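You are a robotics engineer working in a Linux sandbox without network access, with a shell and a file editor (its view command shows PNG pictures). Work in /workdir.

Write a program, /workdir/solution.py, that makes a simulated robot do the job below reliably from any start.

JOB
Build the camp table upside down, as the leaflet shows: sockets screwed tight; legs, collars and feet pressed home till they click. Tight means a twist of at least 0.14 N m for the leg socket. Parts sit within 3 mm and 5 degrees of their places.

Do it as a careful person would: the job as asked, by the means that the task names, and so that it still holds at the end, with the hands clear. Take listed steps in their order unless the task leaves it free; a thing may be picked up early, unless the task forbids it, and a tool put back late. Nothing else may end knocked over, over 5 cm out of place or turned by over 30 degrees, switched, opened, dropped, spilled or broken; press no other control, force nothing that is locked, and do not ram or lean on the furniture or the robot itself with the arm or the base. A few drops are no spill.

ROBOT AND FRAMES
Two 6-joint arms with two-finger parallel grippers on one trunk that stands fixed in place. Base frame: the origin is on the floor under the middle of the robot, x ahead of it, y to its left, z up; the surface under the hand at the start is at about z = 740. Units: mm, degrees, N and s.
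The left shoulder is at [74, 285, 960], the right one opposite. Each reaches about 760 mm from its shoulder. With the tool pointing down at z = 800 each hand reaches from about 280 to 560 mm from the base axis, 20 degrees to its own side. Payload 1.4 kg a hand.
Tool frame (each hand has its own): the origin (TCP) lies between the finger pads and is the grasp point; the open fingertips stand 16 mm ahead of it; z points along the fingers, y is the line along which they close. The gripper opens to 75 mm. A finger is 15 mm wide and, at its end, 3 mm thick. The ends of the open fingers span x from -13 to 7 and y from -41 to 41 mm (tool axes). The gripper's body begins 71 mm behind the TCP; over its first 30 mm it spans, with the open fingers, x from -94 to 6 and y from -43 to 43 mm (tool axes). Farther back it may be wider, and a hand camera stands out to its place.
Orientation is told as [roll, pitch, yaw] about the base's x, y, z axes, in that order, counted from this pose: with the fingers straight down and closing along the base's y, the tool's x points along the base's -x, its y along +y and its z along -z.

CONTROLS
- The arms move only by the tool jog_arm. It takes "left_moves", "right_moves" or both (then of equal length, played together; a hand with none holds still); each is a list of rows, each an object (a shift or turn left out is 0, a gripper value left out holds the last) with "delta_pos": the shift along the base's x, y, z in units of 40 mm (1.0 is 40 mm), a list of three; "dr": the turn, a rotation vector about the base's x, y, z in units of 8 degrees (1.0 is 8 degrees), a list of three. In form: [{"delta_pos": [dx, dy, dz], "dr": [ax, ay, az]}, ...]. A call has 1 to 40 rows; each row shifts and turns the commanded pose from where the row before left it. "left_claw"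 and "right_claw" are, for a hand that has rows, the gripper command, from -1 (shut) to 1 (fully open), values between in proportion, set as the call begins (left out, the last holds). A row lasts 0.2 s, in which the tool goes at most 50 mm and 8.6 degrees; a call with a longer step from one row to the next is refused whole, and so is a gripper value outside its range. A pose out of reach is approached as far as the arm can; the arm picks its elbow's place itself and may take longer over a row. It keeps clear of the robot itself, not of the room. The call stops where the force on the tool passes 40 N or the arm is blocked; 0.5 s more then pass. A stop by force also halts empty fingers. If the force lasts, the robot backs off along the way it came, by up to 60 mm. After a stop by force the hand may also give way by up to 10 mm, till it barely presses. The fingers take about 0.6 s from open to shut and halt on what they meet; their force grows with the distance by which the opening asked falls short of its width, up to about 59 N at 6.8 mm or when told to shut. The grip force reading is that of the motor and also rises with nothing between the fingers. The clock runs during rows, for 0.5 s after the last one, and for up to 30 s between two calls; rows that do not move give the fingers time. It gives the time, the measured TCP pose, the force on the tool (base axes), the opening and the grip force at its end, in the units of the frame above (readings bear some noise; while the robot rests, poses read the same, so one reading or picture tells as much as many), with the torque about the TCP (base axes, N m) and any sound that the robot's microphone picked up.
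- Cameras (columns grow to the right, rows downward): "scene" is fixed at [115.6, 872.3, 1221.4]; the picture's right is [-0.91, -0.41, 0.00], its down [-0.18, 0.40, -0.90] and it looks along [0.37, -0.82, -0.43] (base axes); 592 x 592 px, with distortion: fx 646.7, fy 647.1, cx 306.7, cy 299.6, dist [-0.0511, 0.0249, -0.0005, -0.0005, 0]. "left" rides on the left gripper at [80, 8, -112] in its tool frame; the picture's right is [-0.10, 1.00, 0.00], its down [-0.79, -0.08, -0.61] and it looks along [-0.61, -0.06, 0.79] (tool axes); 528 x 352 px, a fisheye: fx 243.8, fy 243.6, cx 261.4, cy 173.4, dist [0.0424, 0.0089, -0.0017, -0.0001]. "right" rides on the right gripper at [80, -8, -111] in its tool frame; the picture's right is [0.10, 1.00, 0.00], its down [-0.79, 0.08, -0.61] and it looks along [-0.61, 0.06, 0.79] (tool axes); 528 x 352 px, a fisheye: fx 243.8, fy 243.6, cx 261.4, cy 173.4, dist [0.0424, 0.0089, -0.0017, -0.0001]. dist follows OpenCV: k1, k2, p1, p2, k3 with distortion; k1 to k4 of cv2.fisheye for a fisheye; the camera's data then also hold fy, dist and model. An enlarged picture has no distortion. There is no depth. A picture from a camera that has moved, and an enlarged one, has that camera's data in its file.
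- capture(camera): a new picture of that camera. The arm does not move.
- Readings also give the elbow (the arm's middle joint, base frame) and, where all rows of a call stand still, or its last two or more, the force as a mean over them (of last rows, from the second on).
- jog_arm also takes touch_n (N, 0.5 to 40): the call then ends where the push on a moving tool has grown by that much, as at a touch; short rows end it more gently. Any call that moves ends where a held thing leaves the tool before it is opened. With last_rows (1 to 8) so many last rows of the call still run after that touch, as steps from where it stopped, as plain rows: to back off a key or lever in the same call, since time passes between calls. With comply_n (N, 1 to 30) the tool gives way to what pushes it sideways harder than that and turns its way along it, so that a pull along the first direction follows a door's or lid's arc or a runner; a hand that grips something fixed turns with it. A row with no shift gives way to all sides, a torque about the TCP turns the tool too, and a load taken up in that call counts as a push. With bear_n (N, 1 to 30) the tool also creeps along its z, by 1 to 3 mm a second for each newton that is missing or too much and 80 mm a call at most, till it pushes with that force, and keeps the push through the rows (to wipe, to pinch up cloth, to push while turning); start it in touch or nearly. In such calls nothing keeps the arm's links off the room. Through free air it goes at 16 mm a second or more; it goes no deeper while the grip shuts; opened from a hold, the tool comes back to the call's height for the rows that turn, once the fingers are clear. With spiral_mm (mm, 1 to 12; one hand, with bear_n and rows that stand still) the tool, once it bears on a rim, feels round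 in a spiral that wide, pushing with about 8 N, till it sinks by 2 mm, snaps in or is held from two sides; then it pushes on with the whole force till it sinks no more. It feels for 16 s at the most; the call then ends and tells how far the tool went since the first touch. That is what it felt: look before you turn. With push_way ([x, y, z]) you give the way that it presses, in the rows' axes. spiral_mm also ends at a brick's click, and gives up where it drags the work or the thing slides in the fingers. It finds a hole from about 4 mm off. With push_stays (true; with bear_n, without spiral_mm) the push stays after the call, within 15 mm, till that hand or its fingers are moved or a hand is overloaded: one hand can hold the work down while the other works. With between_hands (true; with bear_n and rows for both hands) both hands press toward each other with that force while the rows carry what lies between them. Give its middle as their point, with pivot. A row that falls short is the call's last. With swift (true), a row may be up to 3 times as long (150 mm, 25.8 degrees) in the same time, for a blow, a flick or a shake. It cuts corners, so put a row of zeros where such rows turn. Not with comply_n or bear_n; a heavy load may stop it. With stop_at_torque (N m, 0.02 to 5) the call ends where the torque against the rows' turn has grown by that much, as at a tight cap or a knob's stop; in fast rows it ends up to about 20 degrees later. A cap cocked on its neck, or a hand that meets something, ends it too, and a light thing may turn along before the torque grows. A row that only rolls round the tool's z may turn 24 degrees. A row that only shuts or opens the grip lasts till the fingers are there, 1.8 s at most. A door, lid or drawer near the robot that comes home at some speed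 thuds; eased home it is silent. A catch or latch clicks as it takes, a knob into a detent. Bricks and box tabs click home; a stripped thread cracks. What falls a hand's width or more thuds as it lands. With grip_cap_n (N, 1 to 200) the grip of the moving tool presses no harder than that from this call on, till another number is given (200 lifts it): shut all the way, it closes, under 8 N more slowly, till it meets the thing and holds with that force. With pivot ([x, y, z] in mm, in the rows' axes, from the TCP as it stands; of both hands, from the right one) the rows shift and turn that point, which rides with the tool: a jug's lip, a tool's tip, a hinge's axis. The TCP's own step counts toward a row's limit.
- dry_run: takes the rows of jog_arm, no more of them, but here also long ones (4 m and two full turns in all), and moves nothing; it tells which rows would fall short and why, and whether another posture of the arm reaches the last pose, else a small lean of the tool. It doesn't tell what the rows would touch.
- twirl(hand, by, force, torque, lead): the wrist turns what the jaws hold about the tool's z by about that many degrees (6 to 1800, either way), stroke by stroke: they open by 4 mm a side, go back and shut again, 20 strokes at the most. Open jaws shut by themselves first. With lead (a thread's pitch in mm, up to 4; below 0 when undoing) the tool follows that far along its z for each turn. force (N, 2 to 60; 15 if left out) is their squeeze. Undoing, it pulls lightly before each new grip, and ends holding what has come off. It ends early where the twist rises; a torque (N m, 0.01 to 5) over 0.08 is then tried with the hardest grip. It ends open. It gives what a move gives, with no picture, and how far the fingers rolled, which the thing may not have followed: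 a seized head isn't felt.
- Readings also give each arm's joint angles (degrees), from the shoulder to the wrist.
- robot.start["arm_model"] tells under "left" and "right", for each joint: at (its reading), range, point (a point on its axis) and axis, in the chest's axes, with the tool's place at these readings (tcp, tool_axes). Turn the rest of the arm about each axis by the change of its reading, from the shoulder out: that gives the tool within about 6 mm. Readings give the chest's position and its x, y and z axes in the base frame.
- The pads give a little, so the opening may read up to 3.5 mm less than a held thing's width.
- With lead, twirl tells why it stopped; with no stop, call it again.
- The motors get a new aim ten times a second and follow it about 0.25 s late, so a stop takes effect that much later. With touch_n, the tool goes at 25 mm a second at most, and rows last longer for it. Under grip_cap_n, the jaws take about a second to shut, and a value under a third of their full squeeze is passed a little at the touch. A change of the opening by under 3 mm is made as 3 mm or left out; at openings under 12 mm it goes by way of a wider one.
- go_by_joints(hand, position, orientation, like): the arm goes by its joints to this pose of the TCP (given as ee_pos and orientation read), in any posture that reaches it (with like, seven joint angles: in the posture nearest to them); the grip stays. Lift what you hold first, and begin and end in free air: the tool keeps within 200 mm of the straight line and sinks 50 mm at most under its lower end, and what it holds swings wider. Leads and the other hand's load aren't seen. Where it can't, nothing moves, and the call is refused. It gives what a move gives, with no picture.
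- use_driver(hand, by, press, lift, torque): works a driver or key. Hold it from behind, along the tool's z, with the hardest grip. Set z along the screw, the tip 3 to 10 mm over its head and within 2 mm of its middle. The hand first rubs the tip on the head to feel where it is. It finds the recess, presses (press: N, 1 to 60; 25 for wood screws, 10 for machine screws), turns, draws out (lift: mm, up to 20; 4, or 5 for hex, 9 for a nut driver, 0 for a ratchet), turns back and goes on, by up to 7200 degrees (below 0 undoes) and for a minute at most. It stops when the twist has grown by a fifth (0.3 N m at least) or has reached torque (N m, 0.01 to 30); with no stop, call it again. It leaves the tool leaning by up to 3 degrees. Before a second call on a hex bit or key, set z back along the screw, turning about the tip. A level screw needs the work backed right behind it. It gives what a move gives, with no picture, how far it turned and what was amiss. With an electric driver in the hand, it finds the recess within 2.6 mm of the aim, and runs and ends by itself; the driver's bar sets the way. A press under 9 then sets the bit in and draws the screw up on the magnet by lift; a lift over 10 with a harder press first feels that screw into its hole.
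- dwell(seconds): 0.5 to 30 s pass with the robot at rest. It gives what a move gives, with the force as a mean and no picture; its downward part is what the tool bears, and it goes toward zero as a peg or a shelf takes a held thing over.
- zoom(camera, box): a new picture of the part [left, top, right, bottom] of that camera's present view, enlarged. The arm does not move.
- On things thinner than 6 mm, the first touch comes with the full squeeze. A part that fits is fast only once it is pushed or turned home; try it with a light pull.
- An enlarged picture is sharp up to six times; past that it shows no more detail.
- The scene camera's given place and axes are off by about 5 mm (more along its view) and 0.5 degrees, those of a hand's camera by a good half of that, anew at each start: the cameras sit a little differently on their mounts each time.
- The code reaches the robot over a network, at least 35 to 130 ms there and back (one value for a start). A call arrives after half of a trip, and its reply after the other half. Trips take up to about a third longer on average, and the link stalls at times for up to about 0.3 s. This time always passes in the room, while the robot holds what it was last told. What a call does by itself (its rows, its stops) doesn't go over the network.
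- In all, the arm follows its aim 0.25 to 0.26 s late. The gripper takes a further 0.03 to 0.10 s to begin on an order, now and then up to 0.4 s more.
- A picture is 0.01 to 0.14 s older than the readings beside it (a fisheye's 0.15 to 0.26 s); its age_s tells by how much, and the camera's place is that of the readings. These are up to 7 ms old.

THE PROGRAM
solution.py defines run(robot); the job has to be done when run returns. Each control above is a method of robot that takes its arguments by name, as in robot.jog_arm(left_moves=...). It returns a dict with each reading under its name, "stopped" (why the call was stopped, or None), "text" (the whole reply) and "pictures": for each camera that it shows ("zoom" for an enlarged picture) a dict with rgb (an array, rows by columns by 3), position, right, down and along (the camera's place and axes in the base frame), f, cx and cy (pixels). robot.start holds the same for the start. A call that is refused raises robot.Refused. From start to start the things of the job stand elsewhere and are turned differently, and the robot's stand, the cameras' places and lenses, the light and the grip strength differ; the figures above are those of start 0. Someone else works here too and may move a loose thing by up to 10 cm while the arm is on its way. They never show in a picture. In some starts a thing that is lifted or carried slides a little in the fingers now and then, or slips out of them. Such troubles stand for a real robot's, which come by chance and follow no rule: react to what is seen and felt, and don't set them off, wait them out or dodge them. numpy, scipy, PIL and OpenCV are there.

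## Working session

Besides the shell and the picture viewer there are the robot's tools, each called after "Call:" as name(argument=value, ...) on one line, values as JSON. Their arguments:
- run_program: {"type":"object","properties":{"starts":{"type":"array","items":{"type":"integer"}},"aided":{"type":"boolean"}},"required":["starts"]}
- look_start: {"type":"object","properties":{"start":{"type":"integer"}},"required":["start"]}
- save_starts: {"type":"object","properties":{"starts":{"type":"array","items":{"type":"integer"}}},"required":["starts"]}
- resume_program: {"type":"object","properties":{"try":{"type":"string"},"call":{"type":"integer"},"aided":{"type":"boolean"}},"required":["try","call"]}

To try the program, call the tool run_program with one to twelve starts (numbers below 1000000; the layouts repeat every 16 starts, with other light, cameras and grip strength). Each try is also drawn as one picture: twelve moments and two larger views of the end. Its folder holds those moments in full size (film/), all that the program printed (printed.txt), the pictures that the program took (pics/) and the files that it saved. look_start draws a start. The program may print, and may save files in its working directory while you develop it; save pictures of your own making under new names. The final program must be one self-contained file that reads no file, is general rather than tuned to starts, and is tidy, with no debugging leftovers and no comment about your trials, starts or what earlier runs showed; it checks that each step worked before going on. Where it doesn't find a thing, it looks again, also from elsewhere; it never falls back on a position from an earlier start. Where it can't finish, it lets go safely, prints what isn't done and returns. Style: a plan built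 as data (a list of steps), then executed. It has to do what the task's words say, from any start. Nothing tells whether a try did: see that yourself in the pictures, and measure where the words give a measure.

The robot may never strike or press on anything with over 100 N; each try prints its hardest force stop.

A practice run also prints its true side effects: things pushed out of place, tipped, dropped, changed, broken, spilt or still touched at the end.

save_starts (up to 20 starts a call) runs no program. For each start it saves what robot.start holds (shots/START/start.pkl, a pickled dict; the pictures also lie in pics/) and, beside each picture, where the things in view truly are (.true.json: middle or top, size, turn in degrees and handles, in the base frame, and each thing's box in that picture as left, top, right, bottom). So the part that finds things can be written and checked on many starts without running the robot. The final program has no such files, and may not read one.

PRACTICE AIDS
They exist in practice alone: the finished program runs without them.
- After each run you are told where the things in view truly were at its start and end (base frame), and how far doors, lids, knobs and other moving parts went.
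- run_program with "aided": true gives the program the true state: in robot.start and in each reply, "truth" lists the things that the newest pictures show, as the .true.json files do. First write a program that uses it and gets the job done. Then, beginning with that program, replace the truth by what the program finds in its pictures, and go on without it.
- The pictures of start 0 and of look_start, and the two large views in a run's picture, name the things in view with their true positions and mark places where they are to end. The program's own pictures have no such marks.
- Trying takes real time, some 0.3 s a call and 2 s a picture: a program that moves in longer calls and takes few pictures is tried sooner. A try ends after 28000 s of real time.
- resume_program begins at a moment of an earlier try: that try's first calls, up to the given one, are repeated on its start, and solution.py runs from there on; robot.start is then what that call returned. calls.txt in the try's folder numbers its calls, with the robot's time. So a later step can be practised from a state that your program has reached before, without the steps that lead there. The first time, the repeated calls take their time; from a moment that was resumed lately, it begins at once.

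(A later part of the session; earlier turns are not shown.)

```bash
cd /workdir && ls && wc -l src/*.py && cat src/a_geo.py src/b_shapes.py
```

```text
build.py
dev
pics
runs
shots
solution.py
src
src_old
start0
survey.py
tile.py
  188 src/a_geo.py
  131 src/b_shapes.py
  342 src/c_vision.py
  163 src/d_belief.py
  191 src/e_arm.py
  197 src/f_world.py
  336 src/g_plan.py
   65 src/h_find.py
  394 src/i_skills.py
 2007 total
"""Builds the camp table upside down: sockets, legs, braces, collars and feet.

The hand cameras calibrate the arms against the board and the table top, and measure every
part before it is gripped, in the fingers and where it ends up. A small planner picks hand,
grip and path, and sets a part down in between where one grip can't do the move.
Lengths are in mm, angles in degrees, poses are 4x4 matrices in the robot's base frame.
"""
import copy
import functools
import itertools
import math
from dataclasses import dataclass, field, replace

import cv2
import numpy as np
from scipy.linalg import block_diag
from scipy.ndimage import gaussian_filter1d, maximum_filter1d
from scipy.sparse.csgraph import dijkstra
from scipy.spatial.distance import cdist
from scipy.spatial.transform import Rotation

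cv2.setNumThreads(1)


class Setback(Exception):
    """An attempt didn't work out; looking again and retrying may help."""


# ---------------------------------------------------------------- rigid motion

EX, EY, UP = np.eye(3)


def norm(v):
    return np.sqrt(np.sum(np.square(v), axis=-1))


def unit(v):
    v = np.asarray(v, float)
    return v / np.maximum(norm(v), 1e-12)[..., None]


def rotation(vector):
    return Rotation.from_rotvec(vector, degrees=True).as_matrix()


def rotvec(matrix):
    return Rotation.from_matrix(matrix).as_rotvec(degrees=True)


def pose(turn=np.eye(3), at=(0, 0, 0)):
    turn, at = np.asarray(turn, float), np.asarray(at, float)
    out = np.zeros(np.broadcast_shapes(turn.shape[:-2], at.shape[:-1]) + (4, 4))
    out[..., :3, :3], out[..., :3, 3], out[..., 3, 3] = turn, at, 1
    return out


def shift(x=0.0, y=0.0, z=0.0):
    return pose(at=(x, y, z))


def spin(axis, degrees):
    return pose(rotation(np.multiply.outer(np.asarray(degrees, float), axis)))


def inverse(frame):
    back = np.swapaxes(frame[..., :3, :3], -1, -2)
    return pose(back, -(back @ frame[..., :3, 3:])[..., 0])


def carry(frame, points):
    return np.asarray(points, float) @ frame[:3, :3].T + frame[:3, 3]


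def moved(frame, by):
    return pose(frame[..., :3, :3], frame[..., :3, 3] + by)


def nudged(frame, twist):
    """Turns a frame about its own origin and shifts it, both in base axes."""
    return pose(rotation(twist[:3]) @ frame[:3, :3], frame[:3, 3] + twist[3:])


def twist_between(start, end):
    turn = rotvec(end[..., :3, :3] @ np.swapaxes(start[..., :3, :3], -1, -2))
    return np.concatenate([turn, end[..., :3, 3] - start[..., :3, 3]], -1)


def angle(a, b):
    return np.degrees(np.arccos(np.clip(np.sum(unit(a) * unit(b), -1), -1, 1)))


def swing(a, b):
    """The shortest turn that takes direction a to direction b."""
    return unit(np.cross(a, b)) * angle(a, b)


def pointing(heading, tilt, at):
    """A tool pose: fingers down, then tilted toward the heading."""
    return pose(at=at) @ spin(UP, heading) @ spin(EY, 180 - np.asarray(tilt, float))


# ---------------------------------------------------------------- arm kinematics

HANDS = ("left", "right")
SIDE = {"left": -1.0, "right": 1.0}
MOUNT = {"left": np.array([60.0, 300.0, 960.0]), "right": np.array([60.0, -300.0, 960.0])}
SHOULDER, UPPER_ARM, FOREARM, WRIST = 20.0, 264.0, math.hypot(245, 60), 74.0
FOREARM_BEND = math.atan2(60, 245)
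TOOL_OFFSET, TOOL_LENGTH = 44.0, 166.3
JOINT_LOW = np.array([-148.0, -88.0, 22.0, -88.0, 2.0, -118.0])
JOINT_HIGH = np.array([148.0, 118.0, 175.0, 88.0, 178.0, 118.0])
JOINT_FRICTION = np.array([0.13, 0.33, 0.25, 0.26, 0.26, 0.15])
JOINT_STIFFNESS = np.array([80.0, 80.0, 80.0, 10.0, 10.0, 10.0])


def chain(hand, joints):
    """Tool pose, and a point on each joint's axis with that axis."""
    q = np.radians(joints)[..., None]
    side = SIDE[hand]
    yaw = side * q[..., 0, :]
    out = np.cos(yaw) * EX + np.sin(yaw) * EY
    across = np.cos(yaw) * EY - np.sin(yaw) * EX

    def leaning(t):
        return np.sin(t) * out + np.cos(t) * UP

    pitch = q[..., 1, :] + q[..., 2, :] + q[..., 3, :]
    mount = MOUNT[hand] + 0 * out
    shoulder = mount + SHOULDER * out
    elbow = shoulder + UPPER_ARM * leaning(q[..., 1, :])
    wrist = elbow + FOREARM * leaning(q[..., 1, :] + q[..., 2, :] - FOREARM_BEND)
    cross = wrist + WRIST * leaning(pitch)
    back = leaning(pitch + math.pi / 2)
    sway, roll = side * (math.pi / 2 - q[..., 4, :]), side * q[..., 5, :]
    z = np.cos(sway) * leaning(pitch) + np.sin(sway) * across
    x = np.cos(roll) * back + np.sin(roll) * np.cross(z, back)
    tool = pose(np.stack([x, np.cross(z, x), z], -1), cross + TOOL_LENGTH * z + TOOL_OFFSET * x)
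    points = np.stack([mount, shoulder, elbow, wrist, cross, cross], -2)
    axes = np.stack([side * UP + 0 * out, across, across, across, side * back, side * z], -2)
    return tool, points, axes


def forward(hand, joints):
    return chain(hand, joints)[0]


def backward(hand, tool):
    """Joint angles for tool poses; they lie outside the limits where a pose is out of reach."""
    side = SIDE[hand]
    x, z = tool[..., :3, 0], tool[..., :3, 2]
    cross = tool[..., :3, 3] - TOOL_LENGTH * z - TOOL_OFFSET * x - MOUNT[hand]
    out = unit(cross * [1, 1, 0])
    sway = np.arcsin(np.clip(np.sum(z * np.cross(UP, out), -1), -1, 1))
    pitch = np.arctan2(np.sum(z * out, -1), z[..., 2]) % (2 * math.pi)
    far = np.sum(cross * out, -1) - SHOULDER - WRIST * np.sin(pitch)
    high = cross[..., 2] - WRIST * np.cos(pitch)
    cosine = (far**2 + high**2 - UPPER_ARM**2 - FOREARM**2) / (2 * UPPER_ARM * FOREARM)
    bend = np.arccos(np.clip(cosine, -1, 1))
    lift = np.arctan2(far, high) - np.arctan2(FOREARM * np.sin(bend), UPPER_ARM + FOREARM * np.cos(bend))
    back = np.cos(pitch)[..., None] * out - np.sin(pitch)[..., None] * UP
    roll = np.arctan2(np.sum(x * np.cross(z, back), -1), np.sum(x * back, -1))
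    elbow = bend + FOREARM_BEND
    return np.degrees(np.stack([side * np.arctan2(out[..., 1], out[..., 0]), lift, elbow,
                                pitch - lift - elbow, math.pi / 2 - side * sway, side * roll], -1))


def joint_room(joints):
    """Degrees left to the nearest joint limit."""
    return np.minimum(joints - JOINT_LOW, JOINT_HIGH - joints).min(-1)


def wind_up(hand, joints, force, at):
    """How far the soft joints must be aimed beyond where they stand to exert a force at a point."""
    _, points, axes = chain(hand, joints)
    torques = np.sum(axes * np.cross((at[..., None, :] - points) / 1000, force), -1)
    return np.degrees(torques / JOINT_STIFFNESS)


def weight_torques(hand, joints):
    """Rough gravity load (N m) on the shoulder, the elbow and the two wrist joints."""
    tool, points, axes = chain(hand, joints)
    masses = np.triu(np.tile([1.0, 0.9, 0.75, 0.7], (4, 1)))
    ends = np.concatenate([points[..., 2:5, :], points[..., 4:5, :] + 140 * tool[..., None, :3, 2]], -2)
    levers = masses @ ((points[..., 1:5, :] + ends) / 2) - masses.sum(1)[:, None] * points[..., 1:5, :]
    return np.sum(np.cross(levers, -9.81e-3 * UP) * axes[..., 1:5, :], -1)


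# ---------------------------------------------------------------- the kit and the hands

# Heights are counted from the board's face, places from the middle of the board or the top.
BOARD_HALF, BOARD_THICK = np.array([155.0, 418.5]), 11.0
BOARD_HEIGHT = 740 + BOARD_THICK
TABLE_LOW, TABLE_HIGH = np.array([-200.0, -620.0]), np.array([450.0, 620.0])
TOP_HALF, TOP_THICK = np.array([115.0, 160.0]), 6.0
CORNERS = [(85.0, -130.0), (85.0, 130.0), (-85.0, -130.0), (-85.0, 130.0)]
CUPS = [(115.0, -212.0 - 57 * k) for k in range(4)]
CRADLES = [("short brace", 211.0), ("short brace", 269.0), ("long brace", 327.0), ("long brace", 385.0)]
LEAFLET = (shift(170, 0, -BOARD_THICK) @ spin(EY, 25), (0, -235, 0), (200, 235, 340))
RING = np.stack([np.cos(np.arange(48) * math.pi / 24), np.sin(np.arange(48) * math.pi / 24)], -1)


def lathe(material, profile, frame=np.eye(4)):
    """Convex pieces (material, vertices) of a turned shape given as (radius, height) pairs."""
    rings = [carry(frame, np.c_[r * RING, np.full(len(RING), z)]) for r, z in profile]
    return [(material, np.vstack(pair)) for pair in zip(rings, rings[1:])]


def block(low, high):
    return np.array(list(itertools.product(*zip(low, high))), float)


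@dataclass
class Shape:
    """Convex pieces for vision, cylinders for collisions, and what matters for gripping it.

    The bands (from, to, diameter) lie along z; in a brace, whose eyes lie a rod's length to each
    side, along x. The tilts are those in which it rests on a level surface.
    """
    pieces: list
    cylinders: list
    height: float
    bands: list = ()
    rod: float = 0.0
    symmetries: np.ndarray = field(default_factory=lambda: spin(UP, np.arange(0, 360, 10)))
    tilts: tuple = (0,)

    @property
    def middle(self):
        return np.array([0, 0, self.height / 2])

    @property
    def mouth(self):
        return self.height * UP

    @property
    def vertices(self):
        return np.vstack([vertices for _, vertices in self.pieces])


def turned(profiles, steps, bands=(), **more):
    pieces = [piece for material, profile in profiles for piece in lathe(material, profile)]
    cylinders = [((0, 0, low), (0, 0, high), diameter / 2) for low, high, diameter in steps]
    return Shape(pieces, cylinders, steps[-1][1], bands or steps, **more)


def brace_shape(half):
    pieces = lathe("steel", [(3.5, z) for z in np.linspace(25 - half, half - 25, 5)], shift(z=5) @ spin(EY, 90))
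    cylinders = [((25 - half, 0, 5), (half - 25, 0, 5), 3.5)]
    for end in (-1, 1):
        pieces += lathe("dark", [(11.3, 0), (12, 0.7), (12, 9.3), (11.3, 10)], shift(x=end * half))
        pieces.append(("dark", block((end * (half - 25), -5, 0.5), (end * (half - 11), 5, 9.5))))
        cylinders.append(((end * half, 0, 0), (end * half, 0, 10), 12))
        cylinders.append(((end * (half - 25), 0, 5), (end * (half - 11), 0, 5), 6))
    return Shape(pieces, cylinders, 10, [(26 - half, half - 26, 7)], half, spin(UP, [0, 180]))


SHAPES = {
    "socket": turned([("dark", [(14.85, 0), (14.85, 14), (12, 20.3), (12, 39.4), (11.5, 40)])],
                     [(0, 16, 30), (16, 20, 27), (20, 40, 24)], [(0, 14, 30), (20, 40, 24)], tilts=(0, 96.4, 180)),
    "leg": turned([("orange", [(6.5, 0), (8, 1.5), (8, 45), (8, 87.5), (7.5, 88)]),
                   ("steel", [(6, 88), (6, 125), (6, 158), (4.5, 160)])],
                  [(0, 88, 16), (88, 160, 12)], tilts=(90,)),
    "collar": turned([("blue", [(10.4, 0), (11, 0.6), (11, 11.4), (10.4, 12)])], [(0, 12, 22)], tilts=(0, 90)),
    "foot": turned([("dark", [(10.1, 0), (10.1, 12.6), (11.5, 17.6), (11.5, 21), (9.8, 22.7)])],
                   [(0, 14, 20.2), (14, 22.7, 23)], [(15.5, 22, 23)], tilts=(0, 85.4, 180)),
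    "long brace": brace_shape(130),
    "short brace": brace_shape(85),
    "stud": turned([("steel", [(3.9, 0), (3.9, 9.8), (2.8, 11.2)])], [(0, 11.2, 8)]),
    "cup": turned([("steel", [(13, 0), (13, 22)])], [(0, 22, 26)]),
}


def resting(kind, tilt, heading, at):
    """The pose of a part that rests at this tilt, its middle over a point of a level surface."""
    shape = SHAPES[kind]
    frame = spin(UP, heading) @ spin(EY, tilt) @ shift(*-shape.middle)
    return moved(frame, at - UP * carry(frame, shape.vertices)[:, 2].min())


# Cross sections of a finger from its tip back: z, least x, and its thickness at the front and back edges.
FINGER = [(16, -5.6, 2.7, 2.7), (-11.4, -25.4, 7.6, 5), (-35, -39.3, 17.2, 10), (-53, -68, 25, 18), (-63, -94, 26, 22)]
CAMERA_BODY = block((7, -22, -140), (105, 22, -105))


def finger_pieces(width, sections=FINGER):
    """Both fingers as convex pieces in the tool frame."""
    rings = [np.array([(7, 0, z), (x, 0, z), (7, front, z), (x, back, z)]) + [0, width / 2, 0]
             for z, x, front, back in sections]
    return [np.vstack(pair) * [1, side, 1] for side in (1, -1) for pair in zip(rings, rings[1:])]


def hand_pieces(width):
    half = max(45, width / 2 + 26)
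    body = [block((-94, -half, -74), (7, half, -63)), block((-94, -43, -101), (7, 43, -74))]
    body += [vertices for _, vertices in lathe("dark", [(31, -200), (31, -101)], shift(x=-TOOL_OFFSET))]
    return finger_pieces(width) + body


# How far above the top's face the parts belong.
LEG_FLOOR = 14.0
SEATS = {"socket": 0, "leg": LEG_FLOOR, "long brace": LEG_FLOOR + 88, "short brace": LEG_FLOOR + 98,
         "collar": LEG_FLOOR + 108, "foot": LEG_FLOOR + 146}


def supports_of(kind, slot):
    """The kinds and slots of what a part is put on."""
    slots = [slot, slot + (1 if kind == "long brace" else 2)] if SHAPES[kind].rod else [slot]
    return [({"socket": "stud", "leg": "socket"}.get(kind, "leg"), k) for k in slots]


def home(kind, slot):
    x, y = CORNERS[slot]
    height = TOP_THICK + SEATS[kind]
    if kind == "long brace":
        return shift(x, 0, height) @ spin(UP, 90)
    return shift(x * (kind != "short brace"), y, height)
```

```bash
cd /workdir && cat src/c_vision.py src/d_belief.py
```

```text
# ---------------------------------------------------------------- pictures and edges


def camera_pose(picture):
    u, _, v = np.linalg.svd(np.c_[picture["right"], picture["down"], picture["along"]])
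    return pose(u @ v, picture["position"])


class View:
    """A picture, where it was taken from (slack is that place's covariance), and the pixels to ignore."""

    def __init__(self, picture, frame):
        self.lens = {key: value for key, value in picture.items() if key != "rgb"}
        self.frame, self.slack = frame, 1e-4 * np.eye(3)
        self.rgb = picture["rgb"]
        self.image = cv2.GaussianBlur(self.rgb.astype(np.float32), (0, 0), 0.7)
        self.hidden = np.zeros(self.rgb.shape[:2], np.uint8)
        if self.lens.get("model") == "fisheye":
            rows, columns = np.indices(self.hidden.shape)
            self.hidden[np.hypot(columns - self.lens["cx"], rows - self.lens["cy"]) > self.rgb.shape[1] / 2] = 1

    def project(self, points):
        return lens_pixels(self.lens, (np.asarray(points, float) - self.frame[:3, 3]) @ self.frame[:3, :3])

    def distance(self, point):
        return norm(np.asarray(point) - self.frame[:3, 3])

    def on_level(self, pixels, height):
        """Where the rays through these pixels meet a level plane."""
        rays = lens_rays(self.lens, pixels) @ self.frame[:3, :3].T
        return self.frame[:3, 3] + rays * ((height - self.frame[2, 3]) / np.minimum(rays[..., 2:], -1e-3))

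    def sample(self, image, pixels, outside=0):
        grid = np.clip(pixels, -9999, 9999).astype(np.float32)
        return cv2.remap(image, grid[..., 0], grid[..., 1], cv2.INTER_LINEAR,
                         borderMode=cv2.BORDER_CONSTANT, borderValue=outside)

    def sees(self, points):
        return self.sample(self.hidden, self.project(points).reshape(1, -1, 2), 1)[0] == 0

    def hide(self, vertices, margin=0.0):
        """Masks a convex body, grown by a margin in mm."""
        local = (vertices - self.frame[:3, 3]) @ self.frame[:3, :3]
        if self.lens.get("model") == "fisheye":
            a, b = np.triu_indices(len(local[::1 + len(local) // 12]), 1)
            few = local[::1 + len(local) // 12]
            local = np.vstack([local, (few[a] + few[b]) / 2])
        local = local[local[:, 2] > 0.2 * norm(local)]
        if len(local) > 2:
            pixels = np.clip(lens_pixels(self.lens, local), -5000, 5000)
            hull = cv2.convexHull(np.round(pixels).astype(np.int32))
            cv2.fillConvexPoly(self.hidden, hull, 1)
            grow = int(2 * margin * self.lens["f"] / norm(local).max())
            cv2.polylines(self.hidden, [hull], True, 1, max(1, grow))

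    def without(self, pieces, frame, margin):
        """A copy in which a shape is masked."""
        view = copy.copy(self)
        view.hidden = self.hidden.copy()
        for _, vertices in pieces:
            view.hide(carry(frame, vertices), margin)
        return view


def fisheye_gain(k, t):
    return 1 + t**2 * (k[0] + t**2 * (k[1] + t**2 * (k[2] + t**2 * k[3])))


def radial_gain(k, r2):
    return 1 + r2 * (k[0] + r2 * (k[1] + r2 * k[4]))


def lens_pixels(lens, local):
    flat, depth = local[..., :2], local[..., 2:]
    if lens.get("model") == "fisheye":
        t = np.arctan2(norm(flat)[..., None], depth)
        flat = unit(flat) * t * fisheye_gain(lens["dist"], np.minimum(t, 1.6))
    else:
        flat = flat / np.maximum(depth, 1e-3)
        if lens.get("model"):
            flat = flat * radial_gain(lens["dist"], np.minimum(norm(flat)[..., None] ** 2, 1.5))
    return flat * [lens["f"], lens.get("fy", lens["f"])] + [lens["cx"], lens["cy"]]


def lens_rays(lens, pixels):
    seen = (np.asarray(pixels, float) - [lens["cx"], lens["cy"]]) / [lens["f"], lens.get("fy", lens["f"])]
    flat = seen
    for _ in range(6 if lens.get("model") else 0):
        r = norm(flat)[..., None]
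        flat = seen / (fisheye_gain(lens["dist"], r) if lens["model"] == "fisheye" else radial_gain(lens["dist"], r**2))
    r = norm(flat)[..., None]
    if lens.get("model") == "fisheye":
        return np.concatenate([unit(flat) * np.sin(r), np.cos(r)], -1)
    return unit(np.concatenate([flat, np.ones_like(r)], -1))


TINTS = {"green": np.array([-1, 2, -1]) / 0.14, "mat": np.array([-1, 0, 1]) / 0.14,
         "blue": np.array([-1, 0, 1]) / 0.18, "orange": np.array([1, -1, 0]) / 0.14}


def tint(colour, material):
    """About 1 or more where a colour is that of the material rather than grey."""
    return (colour @ TINTS[material]) / (colour.sum(-1) + 25)


def greyness(colour):
    """From 0 to 1: how free a colour is of the tints of wood, collars and the top."""
    return np.clip(3 - 2 * np.maximum(np.abs(tint(colour, "blue")), tint(colour, "green")), 0, 1)


def contrast(material, inside, outside):
    """From 0 to 1: how much a step in colour looks like the rim of this material."""
    steps = np.log((outside + 8) / (inside + 8))
    if material == "dark":
        value = np.minimum(np.maximum(steps.mean(-1), -0.35 * steps.mean(-1)) / 0.25, 1) * greyness(inside)
    elif material == "steel":
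        hue = sum(np.abs(tint(outside, name) - tint(inside, name)) for name in ("green", "blue"))
        value = np.minimum(norm(steps) / 0.4, 0.7) + np.minimum(hue, 0.5)
    else:
        value = tint(inside, material) - tint(outside, material)
    return np.clip(1.25 * value - 0.25, 0, 1)


@dataclass
class Outline:
    """Points of a model's outline with their outward normals in the picture."""
    points: np.ndarray
    normals: np.ndarray
    materials: np.ndarray

    def only(self, keep):
        return Outline(self.points[keep], self.normals[keep], self.materials[keep])

    def slopes(self, view, centre):
        """Pixels moved along each normal for a twist of the points about a centre."""
        here = view.project(self.points)
        by_shift = np.stack([np.sum((view.project(self.points + 0.1 * axis) - here) * self.normals, -1)
                             for axis in np.eye(3)], -1) / 0.1
        return np.c_[np.radians(np.cross(self.points - centre, by_shift)), by_shift]


def silhouette(view, pieces, frame, spacing=5.0):
    """The visible outline of a shape made of convex pieces."""
    cover = np.zeros_like(view.hidden)
    points, normals, materials = [], [], []
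    for material, vertices in pieces:
        corners = carry(frame, vertices)
        pixels = np.clip(view.project(corners), -3000, 3000)
        loop = cv2.convexHull(pixels.astype(np.float32), returnPoints=False)[:, 0]
        cv2.fillConvexPoly(cover, np.round(pixels[loop] * 16).astype(np.int32), 1, shift=4)
        ahead = np.roll(loop, -1)
        run = pixels[ahead] - pixels[loop]
        ends = np.cumsum(norm(run))
        marks = np.arange(min(spacing, ends[-1]) / 2, ends[-1], spacing)
        k = np.searchsorted(ends, marks)
        back = ((ends[k] - marks) / np.maximum(norm(run[k]), 1e-9))[:, None]
        points.append(corners[ahead[k]] * (1 - back) + corners[loop[k]] * back)
        normals.append(unit(np.c_[run[k, 1], -run[k, 0]]))
        materials += [material] * len(k)
    line = Outline(np.vstack(points), np.vstack(normals), np.array(materials))
    if not len(line.points):
        return line
    beyond = view.project(line.points) + 1.8 * line.normals
    return line.only((view.sample(cover, beyond[None], 1)[0] == 0) & view.sees(line.points))


def straight_edges(view, frame, runs, spacing):
    """The visible outline of straight edges given as (start, end, outward, material)."""
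    points, alongs, outwards, materials = [], [], [], []
    for start, end, outward, material in runs:
        count = int(math.dist(start, end) / spacing) + 1
        points.append(carry(frame, np.linspace(start, end, count)))
        alongs.append(np.tile(frame[:3, :3] @ unit(np.subtract(end, start)), (count, 1)))
        outwards.append(np.tile(frame[:3, :3] @ outward, (count, 1)))
        materials += [material] * count
    points = np.vstack(points)
    here = view.project(points)
    along = unit(view.project(points + np.vstack(alongs)) - here)
    normals = np.c_[along[:, 1], -along[:, 0]]
    normals *= np.sign(np.sum((view.project(points + np.vstack(outwards)) - here) * normals, -1))[:, None]
    apart = norm(np.diff(here, axis=0, prepend=here[:1] + 99))
    spaced = np.diff(np.floor(np.cumsum(np.minimum(apart, 4)) / 4), prepend=-1) > 0
    return Outline(points, normals, np.array(materials)).only(view.sees(points) & spaced)


def scan(view, line, reach):
    """Edges found along each normal within a reach in pixels: their offsets and strengths."""
    offsets = np.arange(-reach - 4, reach + 5, dtype=float)
    grid = view.project(line.points)[:, None] + line.normals[:, None] * offsets[:, None]
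    along = line.normals[:, None, ::-1] * [1, -1]
    colour = sum(view.sample(view.image, grid + step * along) for step in (-1.6, 0, 1.6)) / 3
    blind = maximum_filter1d(view.sample(view.hidden, grid, 1), 7, axis=1)[:, 4:-4]
    slope = norm(gaussian_filter1d(colour, 0.7, axis=1, order=1))
    before, peak, after = slope[:, 3:-5], slope[:, 4:-4], slope[:, 5:-3]
    inside, outside = (colour[:, 1:-7] + colour[:, 2:-6]) / 2, (colour[:, 6:-2] + colour[:, 7:-1]) / 2
    strength = np.zeros(peak.shape)
    for material in set(line.materials):
        rows = line.materials == material
        strength[rows] = contrast(material, inside[rows], outside[rows])
    strength *= (peak > before) & (peak >= after) & (blind == 0)
    strength *= np.clip(2.5 * peak / (maximum_filter1d(peak, 7, axis=1) + 1e-6) - 1, 0, 1)
    bend = np.minimum(before - 2 * peak + after, -1e-6)
    return offsets[4:-4] + np.clip(0.5 * (before - after) / bend, -0.5, 0.5), strength


def best_guess(slopes, strength, mean, covariance, rng):
    """Cross-entropy search for the change that puts most outline points on an edge."""
    reach = strength.shape[1] // 2
    rows = np.arange(len(slopes))
    weight = np.linalg.inv(covariance)
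    centre, spread = mean, covariance
    for _ in range(5):
        blur = max(1.0, 0.25 * math.sqrt(np.mean(np.sum(slopes @ spread * slopes, -1))))
        table = gaussian_filter1d(maximum_filter1d(strength, 1 + 2 * int(blur), axis=1), blur / 2, axis=1)
        guesses = centre + rng.standard_normal((300, len(mean))) @ np.linalg.cholesky(spread).T
        guesses[0] = centre
        columns = np.clip(np.rint(guesses @ slopes.T).astype(int) + reach, 0, 2 * reach)
        merit = 60 * table[rows, columns].mean(-1) - 0.5 * np.sum((guesses - mean) @ weight * (guesses - mean), -1)
        elite = guesses[np.argsort(-merit)[:15]]
        centre, spread = elite[:5].mean(0), 0.7 * np.cov(elite.T) + 0.2 * spread
    return elite[0]


def align(outlines, covariance, noise, rounds=3):
    """Fits a model's parameters to the edges in some pictures.

    outlines(x) lists (view, outline, slopes) for parameters x, whose prior is zero with this
    covariance. Returns x, its covariance, and how well each outline point is matched.
    """
    rng = np.random.default_rng(0)
    weight = np.linalg.inv(covariance)
    x, final, matched = np.zeros(len(covariance)), covariance, np.zeros(0)
    for turn in range(rounds):
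        seen = [entry for entry in outlines(x) if len(entry[2])]
        if not seen:
            return x, covariance, np.zeros(0)
        slopes = np.vstack([entry[2] for entry in seen])
        doubt = covariance * 0.06**turn
        spread = math.sqrt(np.percentile(np.sum(slopes @ doubt * slopes, -1), 80))
        scans = [scan(view, line, int(np.clip(3 * spread, 5, 70))) for view, line, _ in seen]
        offsets, strength = (np.vstack(part) for part in zip(*scans))
        step = best_guess(slopes, strength, np.zeros(len(x)), doubt, rng) if spread > 1.5 else np.zeros(len(x))
        rows = np.arange(len(slopes))
        for tolerance in (3.0, 2.0, 1.5, 1.0, 1.0):
            closeness = strength * np.exp(-0.5 * ((offsets - (slopes @ step)[:, None]) / tolerance) ** 2)
            k = closeness.argmax(1)
            matched = closeness[rows, k]
            pull = slopes.T * matched / noise**2
            final = np.linalg.inv(pull @ slopes + weight)
            step = final @ (pull @ offsets[rows, k] - weight @ x)
        x = x + step
    return x, final, strength[rows, k] * (np.abs(offsets[rows, k] - slopes @ step) < 2)


@dataclass
class Fit:
    frame: np.ndarray
    covariance: np.ndarray
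    matched: np.ndarray

    @property
    def quality(self):
        return float(self.matched.sum() / max(len(self.matched), 12))


def doubt(turns, shifts, axes=np.eye(3)):
    """The covariance of a twist, from standard deviations about and along the given axes."""
    both = np.kron(np.eye(2), axes)
    return both @ np.diag(np.r_[np.broadcast_to(turns, 3), np.broadcast_to(shifts, 3)] ** 2.0) @ both.T


def fit_shape(views, pieces, frame, covariance, pivot=(0, 0, 0), rounds=3):
    """Refines the pose of a shape from its silhouettes; the twist is about its pivot point."""
    start, back = frame @ shift(*pivot), shift(*np.negative(pivot))

    def outlines(x):
        entries = []
        for k, view in enumerate(views):
            slack = slice(6 + 3 * k, 9 + 3 * k)
            centred = moved(nudged(start, x[:6]), x[slack])
            line = silhouette(view, pieces, centred @ back)
            slopes = np.zeros((len(line.points), len(x)))
            slopes[:, :6] = line.slopes(view, centred[:3, 3])
            slopes[:, slack] = slopes[:, 3:6]
            entries.append((view, line, slopes))
        return entries

    x, final, matched = align(outlines, block_diag(covariance, *[view.slack for view in views]), 1.5, rounds)
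    return Fit(nudged(start, x[:6]) @ back, final[:6, :6], matched)


def anchored(view, support, frame):
    """The view, shifted until a shape that it shows is exactly at its pose; None if that isn't seen well."""
    fit = fit_shape([view], support.pieces, frame, doubt(0.02, [2.5, 2.5, 1.5]), support.mouth)
    if fit.quality < 0.4:
        return None
    view = copy.copy(view)
    view.frame = moved(view.frame, carry(frame, support.mouth) - carry(fit.frame, support.mouth))
    view.slack = fit.covariance[3:, 3:] + np.diag([0.15, 0.15, 0.6]) ** 2
    return view


def rim_maps(view, material, shrink):
    """For twelve outward directions, how much each pixel of a shrunken picture looks like a rim."""
    small = cv2.resize(view.image, None, fx=1 / shrink, fy=1 / shrink, interpolation=cv2.INTER_AREA)
    blind = cv2.dilate(cv2.resize(view.hidden, small.shape[1::-1], interpolation=cv2.INTER_NEAREST), np.ones((3, 3)))
    grid = np.moveaxis(np.indices(blind.shape, np.float32)[::-1], 0, -1)
    maps = []
    for direction in RING[::4].astype(np.float32):
        inside, outside, left, right = (cv2.remap(small, grid + step, None, cv2.INTER_LINEAR, borderMode=cv2.BORDER_REPLICATE)
                                        for step in (-direction, direction, direction[::-1] * np.float32([1, -1]),
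                                                     direction[::-1] * np.float32([-1, 1])))
        across, along = norm(outside - inside), norm(right - left)
        strength = contrast(material, inside, outside) * np.clip(2 - 2.2 * along / (across + 1e-3), 0, 1)
        spread = cv2.GaussianBlur(cv2.dilate(strength.astype(np.float32), np.ones((3, 3))), (0, 0), 1.0)
        maps.append(np.where(blind, 0.3, spread))
    return np.array(maps, np.float32)


def search(view, guesses, reach):
    """Slides each guess (kind, pose) up to a reach in mm across the picture; lists (score, kind, pose), best first."""
    centre = carry(guesses[0][1], SHAPES[guesses[0][0]].middle)
    scale = norm(view.project(centre + view.frame[:3, 0]) - view.project(centre))
    shrink = max(1.0, scale / 1.5)
    far = int(reach * scale / shrink) + 1
    maps = functools.cache(lambda material: np.pad(rim_maps(view, material, shrink), [(0, 0)] + [(far, far)] * 2,
                                                   constant_values=0.2))
    found = []
    for kind, frame in guesses:
        line = silhouette(view, SHAPES[kind].pieces, frame, 2.5 * shrink)
        pixels = np.clip((view.project(line.points) + 0.5) / shrink, 0, np.array(view.hidden.shape[::-1]) / shrink - 2)
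        directions = np.rint(np.arctan2(line.normals[:, 1], line.normals[:, 0]) * 6 / math.pi).astype(int)
        scores = np.zeros((2 * far + 1, 2 * far + 1), np.float32)
        for material, direction, (u, v) in zip(line.materials, directions, pixels.astype(int)):
            scores += maps(material)[direction, v:v + 2 * far + 1, u:u + 2 * far + 1]
        step = (np.array(np.unravel_index(scores.argmax(), scores.shape))[::-1] - far) * shrink
        middle = carry(frame, SHAPES[kind].middle)
        there = view.on_level(view.project(middle) + step, middle[2])
        found.append((scores.max() / max(len(pixels), 20), kind, moved(frame, there - middle)))
    return sorted(found, key=lambda entry: -entry[0])


# ---------------------------------------------------------------- where hands, board and top truly are


def rim_runs(half, corner, height, material, eye=None):
    """The straight edges of a slab's outline; sides that face the eye count at their foot."""
    runs = []
    for axis, sign in itertools.product((0, 1), (-1, 1)):
        outward, along = sign * np.eye(3)[axis], np.eye(3)[1 - axis] * (half[1 - axis] - corner)
        middle = outward * half[axis] + UP * (0 if eye is not None and eye @ outward > half[axis] else height)
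        runs.append((middle - along, middle + along, outward, material))
    return runs


class Belief:
    """A Kalman filter over each arm's errors and the poses of the board and the table top.

    An arm's errors are: joint offsets, sag under weight, its mount, its camera's seat, and
    play in the joints, which only holds near the posture in which it was seen.
    """

    SPREADS = {"offset": [1.0, 1.5, 1.5, 2.0, 1.5, 2.0], "sag": [0.15, 0.3, 1.0, 1.0],
               "mount": [0.5, 0.8, 0.3, 5.0, 5.0, 4.0], "seat": [0.5, 0.5, 0.5, 4.0, 4.0, 5.0],
               "play": [0.08, 0.06, 0.06, 0.15, 0.15, 0.2]}
    PLAY_RANGE = 40.0

    def __init__(self, seats):
        self.seats, self.eyes = seats, dict(seats)
        self.last = {hand: np.zeros(6) for hand in HANDS}
        self.slots, spreads = {}, []
        entries = [((hand, name), values) for hand in HANDS for name, values in self.SPREADS.items()]
        for key, values in entries + [("board", [3.0, 20.0, 20.0, 4.0]), ("top", [2.0, 15.0, 15.0])]:
            self.slots[key] = np.arange(len(values)) + len(spreads)
            spreads += values
        self.state, self.covariance = np.zeros(len(spreads)), np.diag(np.square(spreads))

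    def begin(self, top):
        """Starts from a rough yaw and place of the top, which lies in the middle of the board."""
        self.state[self.slots["board"]], self.state[self.slots["top"]] = top, top[:3]

    def value(self, *key):
        return self.state[self.slots[key if len(key) > 1 else key[0]]]

    @property
    def board(self):
        return pose(at=self.value("board")[1:]) @ spin(UP, self.value("board")[0])

    @property
    def top(self):
        return pose(at=np.r_[self.value("top")[1:], self.value("board")[3]]) @ spin(UP, self.value("top")[0])

    def kept(self, hand, joints):
        return np.exp(-norm(joints - self.last[hand]) / self.PLAY_RANGE)

    def camera(self, hand, joints):
        bent = joints + self.value(hand, "offset") + self.kept(hand, joints)[..., None] * self.value(hand, "play")
        bent[..., 1:5] += self.value(hand, "sag") * weight_torques(hand, joints)
        mount, seat = pose(at=MOUNT[hand]), self.value(hand, "seat")
        return (nudged(mount, self.value(hand, "mount")) @ inverse(mount) @ forward(hand, bent)
                @ self.seats[hand] @ pose(rotation(seat[:3]), seat[3:]))

    def tool(self, hand, joints):
        return self.camera(hand, joints) @ inverse(self.eyes[hand])

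    def joints_for(self, hand, tool, rounds=4):
        """The joint readings at which the fingers truly are at these poses."""
        joints = backward(hand, tool)
        for _ in range(rounds):
            joints = backward(hand, tool @ inverse(self.tool(hand, joints)) @ forward(hand, joints))
        return joints

    def guess_joints(self, hand, tool):
        """The same within a few degrees, but quickly."""
        return backward(hand, tool) - self.value(hand, "offset")

    def loosen(self, key, spreads):
        """Notes that the board or the top may have been pushed."""
        slots = self.slots[key][:3]
        self.covariance[slots, slots] += np.square(spreads)

    def arrive(self, hand, joints):
        kept, slots = self.kept(hand, joints) * 0.97, self.slots[hand, "play"]
        self.state[slots] *= kept
        self.covariance[slots] *= kept
        self.covariance[:, slots] *= kept
        self.covariance[slots, slots] += (1 - kept**2) * np.square(self.SPREADS["play"])
        self.last[hand] = joints

    def sensitivity(self, hand, joints, camera):
        """How the camera's twist and the poses of board and top depend on the state."""
        _, points, axes = chain(hand, joints)
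        by_joint = np.c_[axes, np.radians(np.cross(axes, camera[:3, 3] - points))].T
        out = np.zeros((13, len(self.state)))
        out[:6, self.slots[hand, "offset"]] = out[:6, self.slots[hand, "play"]] = by_joint
        out[:6, self.slots[hand, "sag"]] = by_joint[:, 1:5] * weight_torques(hand, joints)
        by_mount = np.eye(6)
        by_mount[3:, :3] = np.radians(np.cross(np.eye(3), camera[:3, 3] - MOUNT[hand])).T
        out[:6, self.slots[hand, "mount"]] = by_mount
        out[:6, self.slots[hand, "seat"]] = np.kron(np.eye(2), camera[:3, :3])
        out[6:, np.r_[self.slots["board"], self.slots["top"]]] = np.eye(7)
        return out

    def observe(self, view, hand, joints, fixed=()):
        """Corrects the state from the outlines of the board, the top and the shapes fixed on it.

        Sets the view's pose. Returns False if the top is in good view but not where it should be.
        """
        self.arrive(hand, joints)
        camera, board, top = self.camera(hand, joints), self.board, self.top
        link = self.sensitivity(hand, joints, camera)
        prior = link @ self.covariance @ link.T + np.diag(np.square([0.04] * 3 + [0.15] * 3 + [0.03] + [0.15] * 3
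                                                                    + [0.03, 0.1, 0.1]))
        on_top = []

        def outlines(x):
            view.frame = nudged(camera, x[:6])
            new_board, new_top = nudged(board, np.r_[0, 0, x[6:10]]), nudged(top, np.r_[0, 0, x[10:], x[9]])
            eye = carry(inverse(new_top), view.frame[:3, 3])
            lines = [straight_edges(view, new_board, rim_runs(BOARD_HALF, 5, 0, "mat"), 8),
                     straight_edges(view, new_top, rim_runs(TOP_HALF, 14, TOP_THICK - 0.5, "green", eye), 5)]
            lines += [silhouette(view, pieces, new_top @ place, 7) for pieces, place in fixed]
            entries = []
            for k, line in enumerate(lines):
                slopes = np.zeros((len(line.points), 13))
                slopes[:, :6] = -line.slopes(view, view.frame[:3, 3])
                own = line.slopes(view, (new_top if k else new_board)[:3, 3])
                slopes[:, [10, 11, 12, 9] if k else [6, 7, 8, 9]] = own[:, 2:]
                entries.append((view, line, slopes))
            on_top[:] = [k > 0 for k, line in enumerate(lines) for _ in line.points]
            return entries

        x, final, matched = align(outlines, prior, 1.0)
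        view.frame = camera
        if len(matched) < 25 or matched.mean() < 0.3 or sum(on_top) > 30 and matched[on_top].mean() < 0.45:
            return sum(on_top) < 80
        gain = self.covariance @ link.T @ np.linalg.inv(prior)
        self.state = self.state + gain @ x
        self.covariance = self.covariance - gain @ (prior - final) @ gain.T
        self.covariance = (self.covariance + self.covariance.T) / 2
        view.frame = nudged(camera, x[:6])
        return True


def find_top(views, height):
    """A rough yaw and place of the green top: the rectangle that best covers what looks green."""
    cell = 6.0
    xs, ys = np.arange(0, 1000, cell), np.arange(-700, 700, cell)
    ground = np.stack(np.broadcast_arrays(xs[:, None], ys[None], height + TOP_THICK), -1)
    votes = np.zeros(ground.shape[:2], np.float32)
    for view in views:
        pixels = view.project(ground)
        green = tint(view.sample(view.image, pixels), "green")
        votes += np.where(view.sample(view.hidden, pixels, 1) == 0, np.where(green > 0.9, 1, -0.7), 0)
    grid = np.stack(np.broadcast_arrays(np.arange(-36, 37)[:, None], np.arange(-36, 37)[None], 0), -1) * cell
    best = (0.0, None)
    for yaw in range(-45, 46, 3):
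        inside = (np.abs(grid @ rotation(yaw * UP))[..., :2] < TOP_HALF).all(-1).astype(np.float32)
        merit = cv2.filter2D(votes, -1, inside / inside.sum(), borderType=cv2.BORDER_CONSTANT)
        i, j = np.unravel_index(merit.argmax(), merit.shape)
        if merit[i, j] > best[0]:
            best = (merit[i, j], np.array([yaw, xs[i], ys[j], height], float))
    return best[1] if best[0] > 0.2 else None
```

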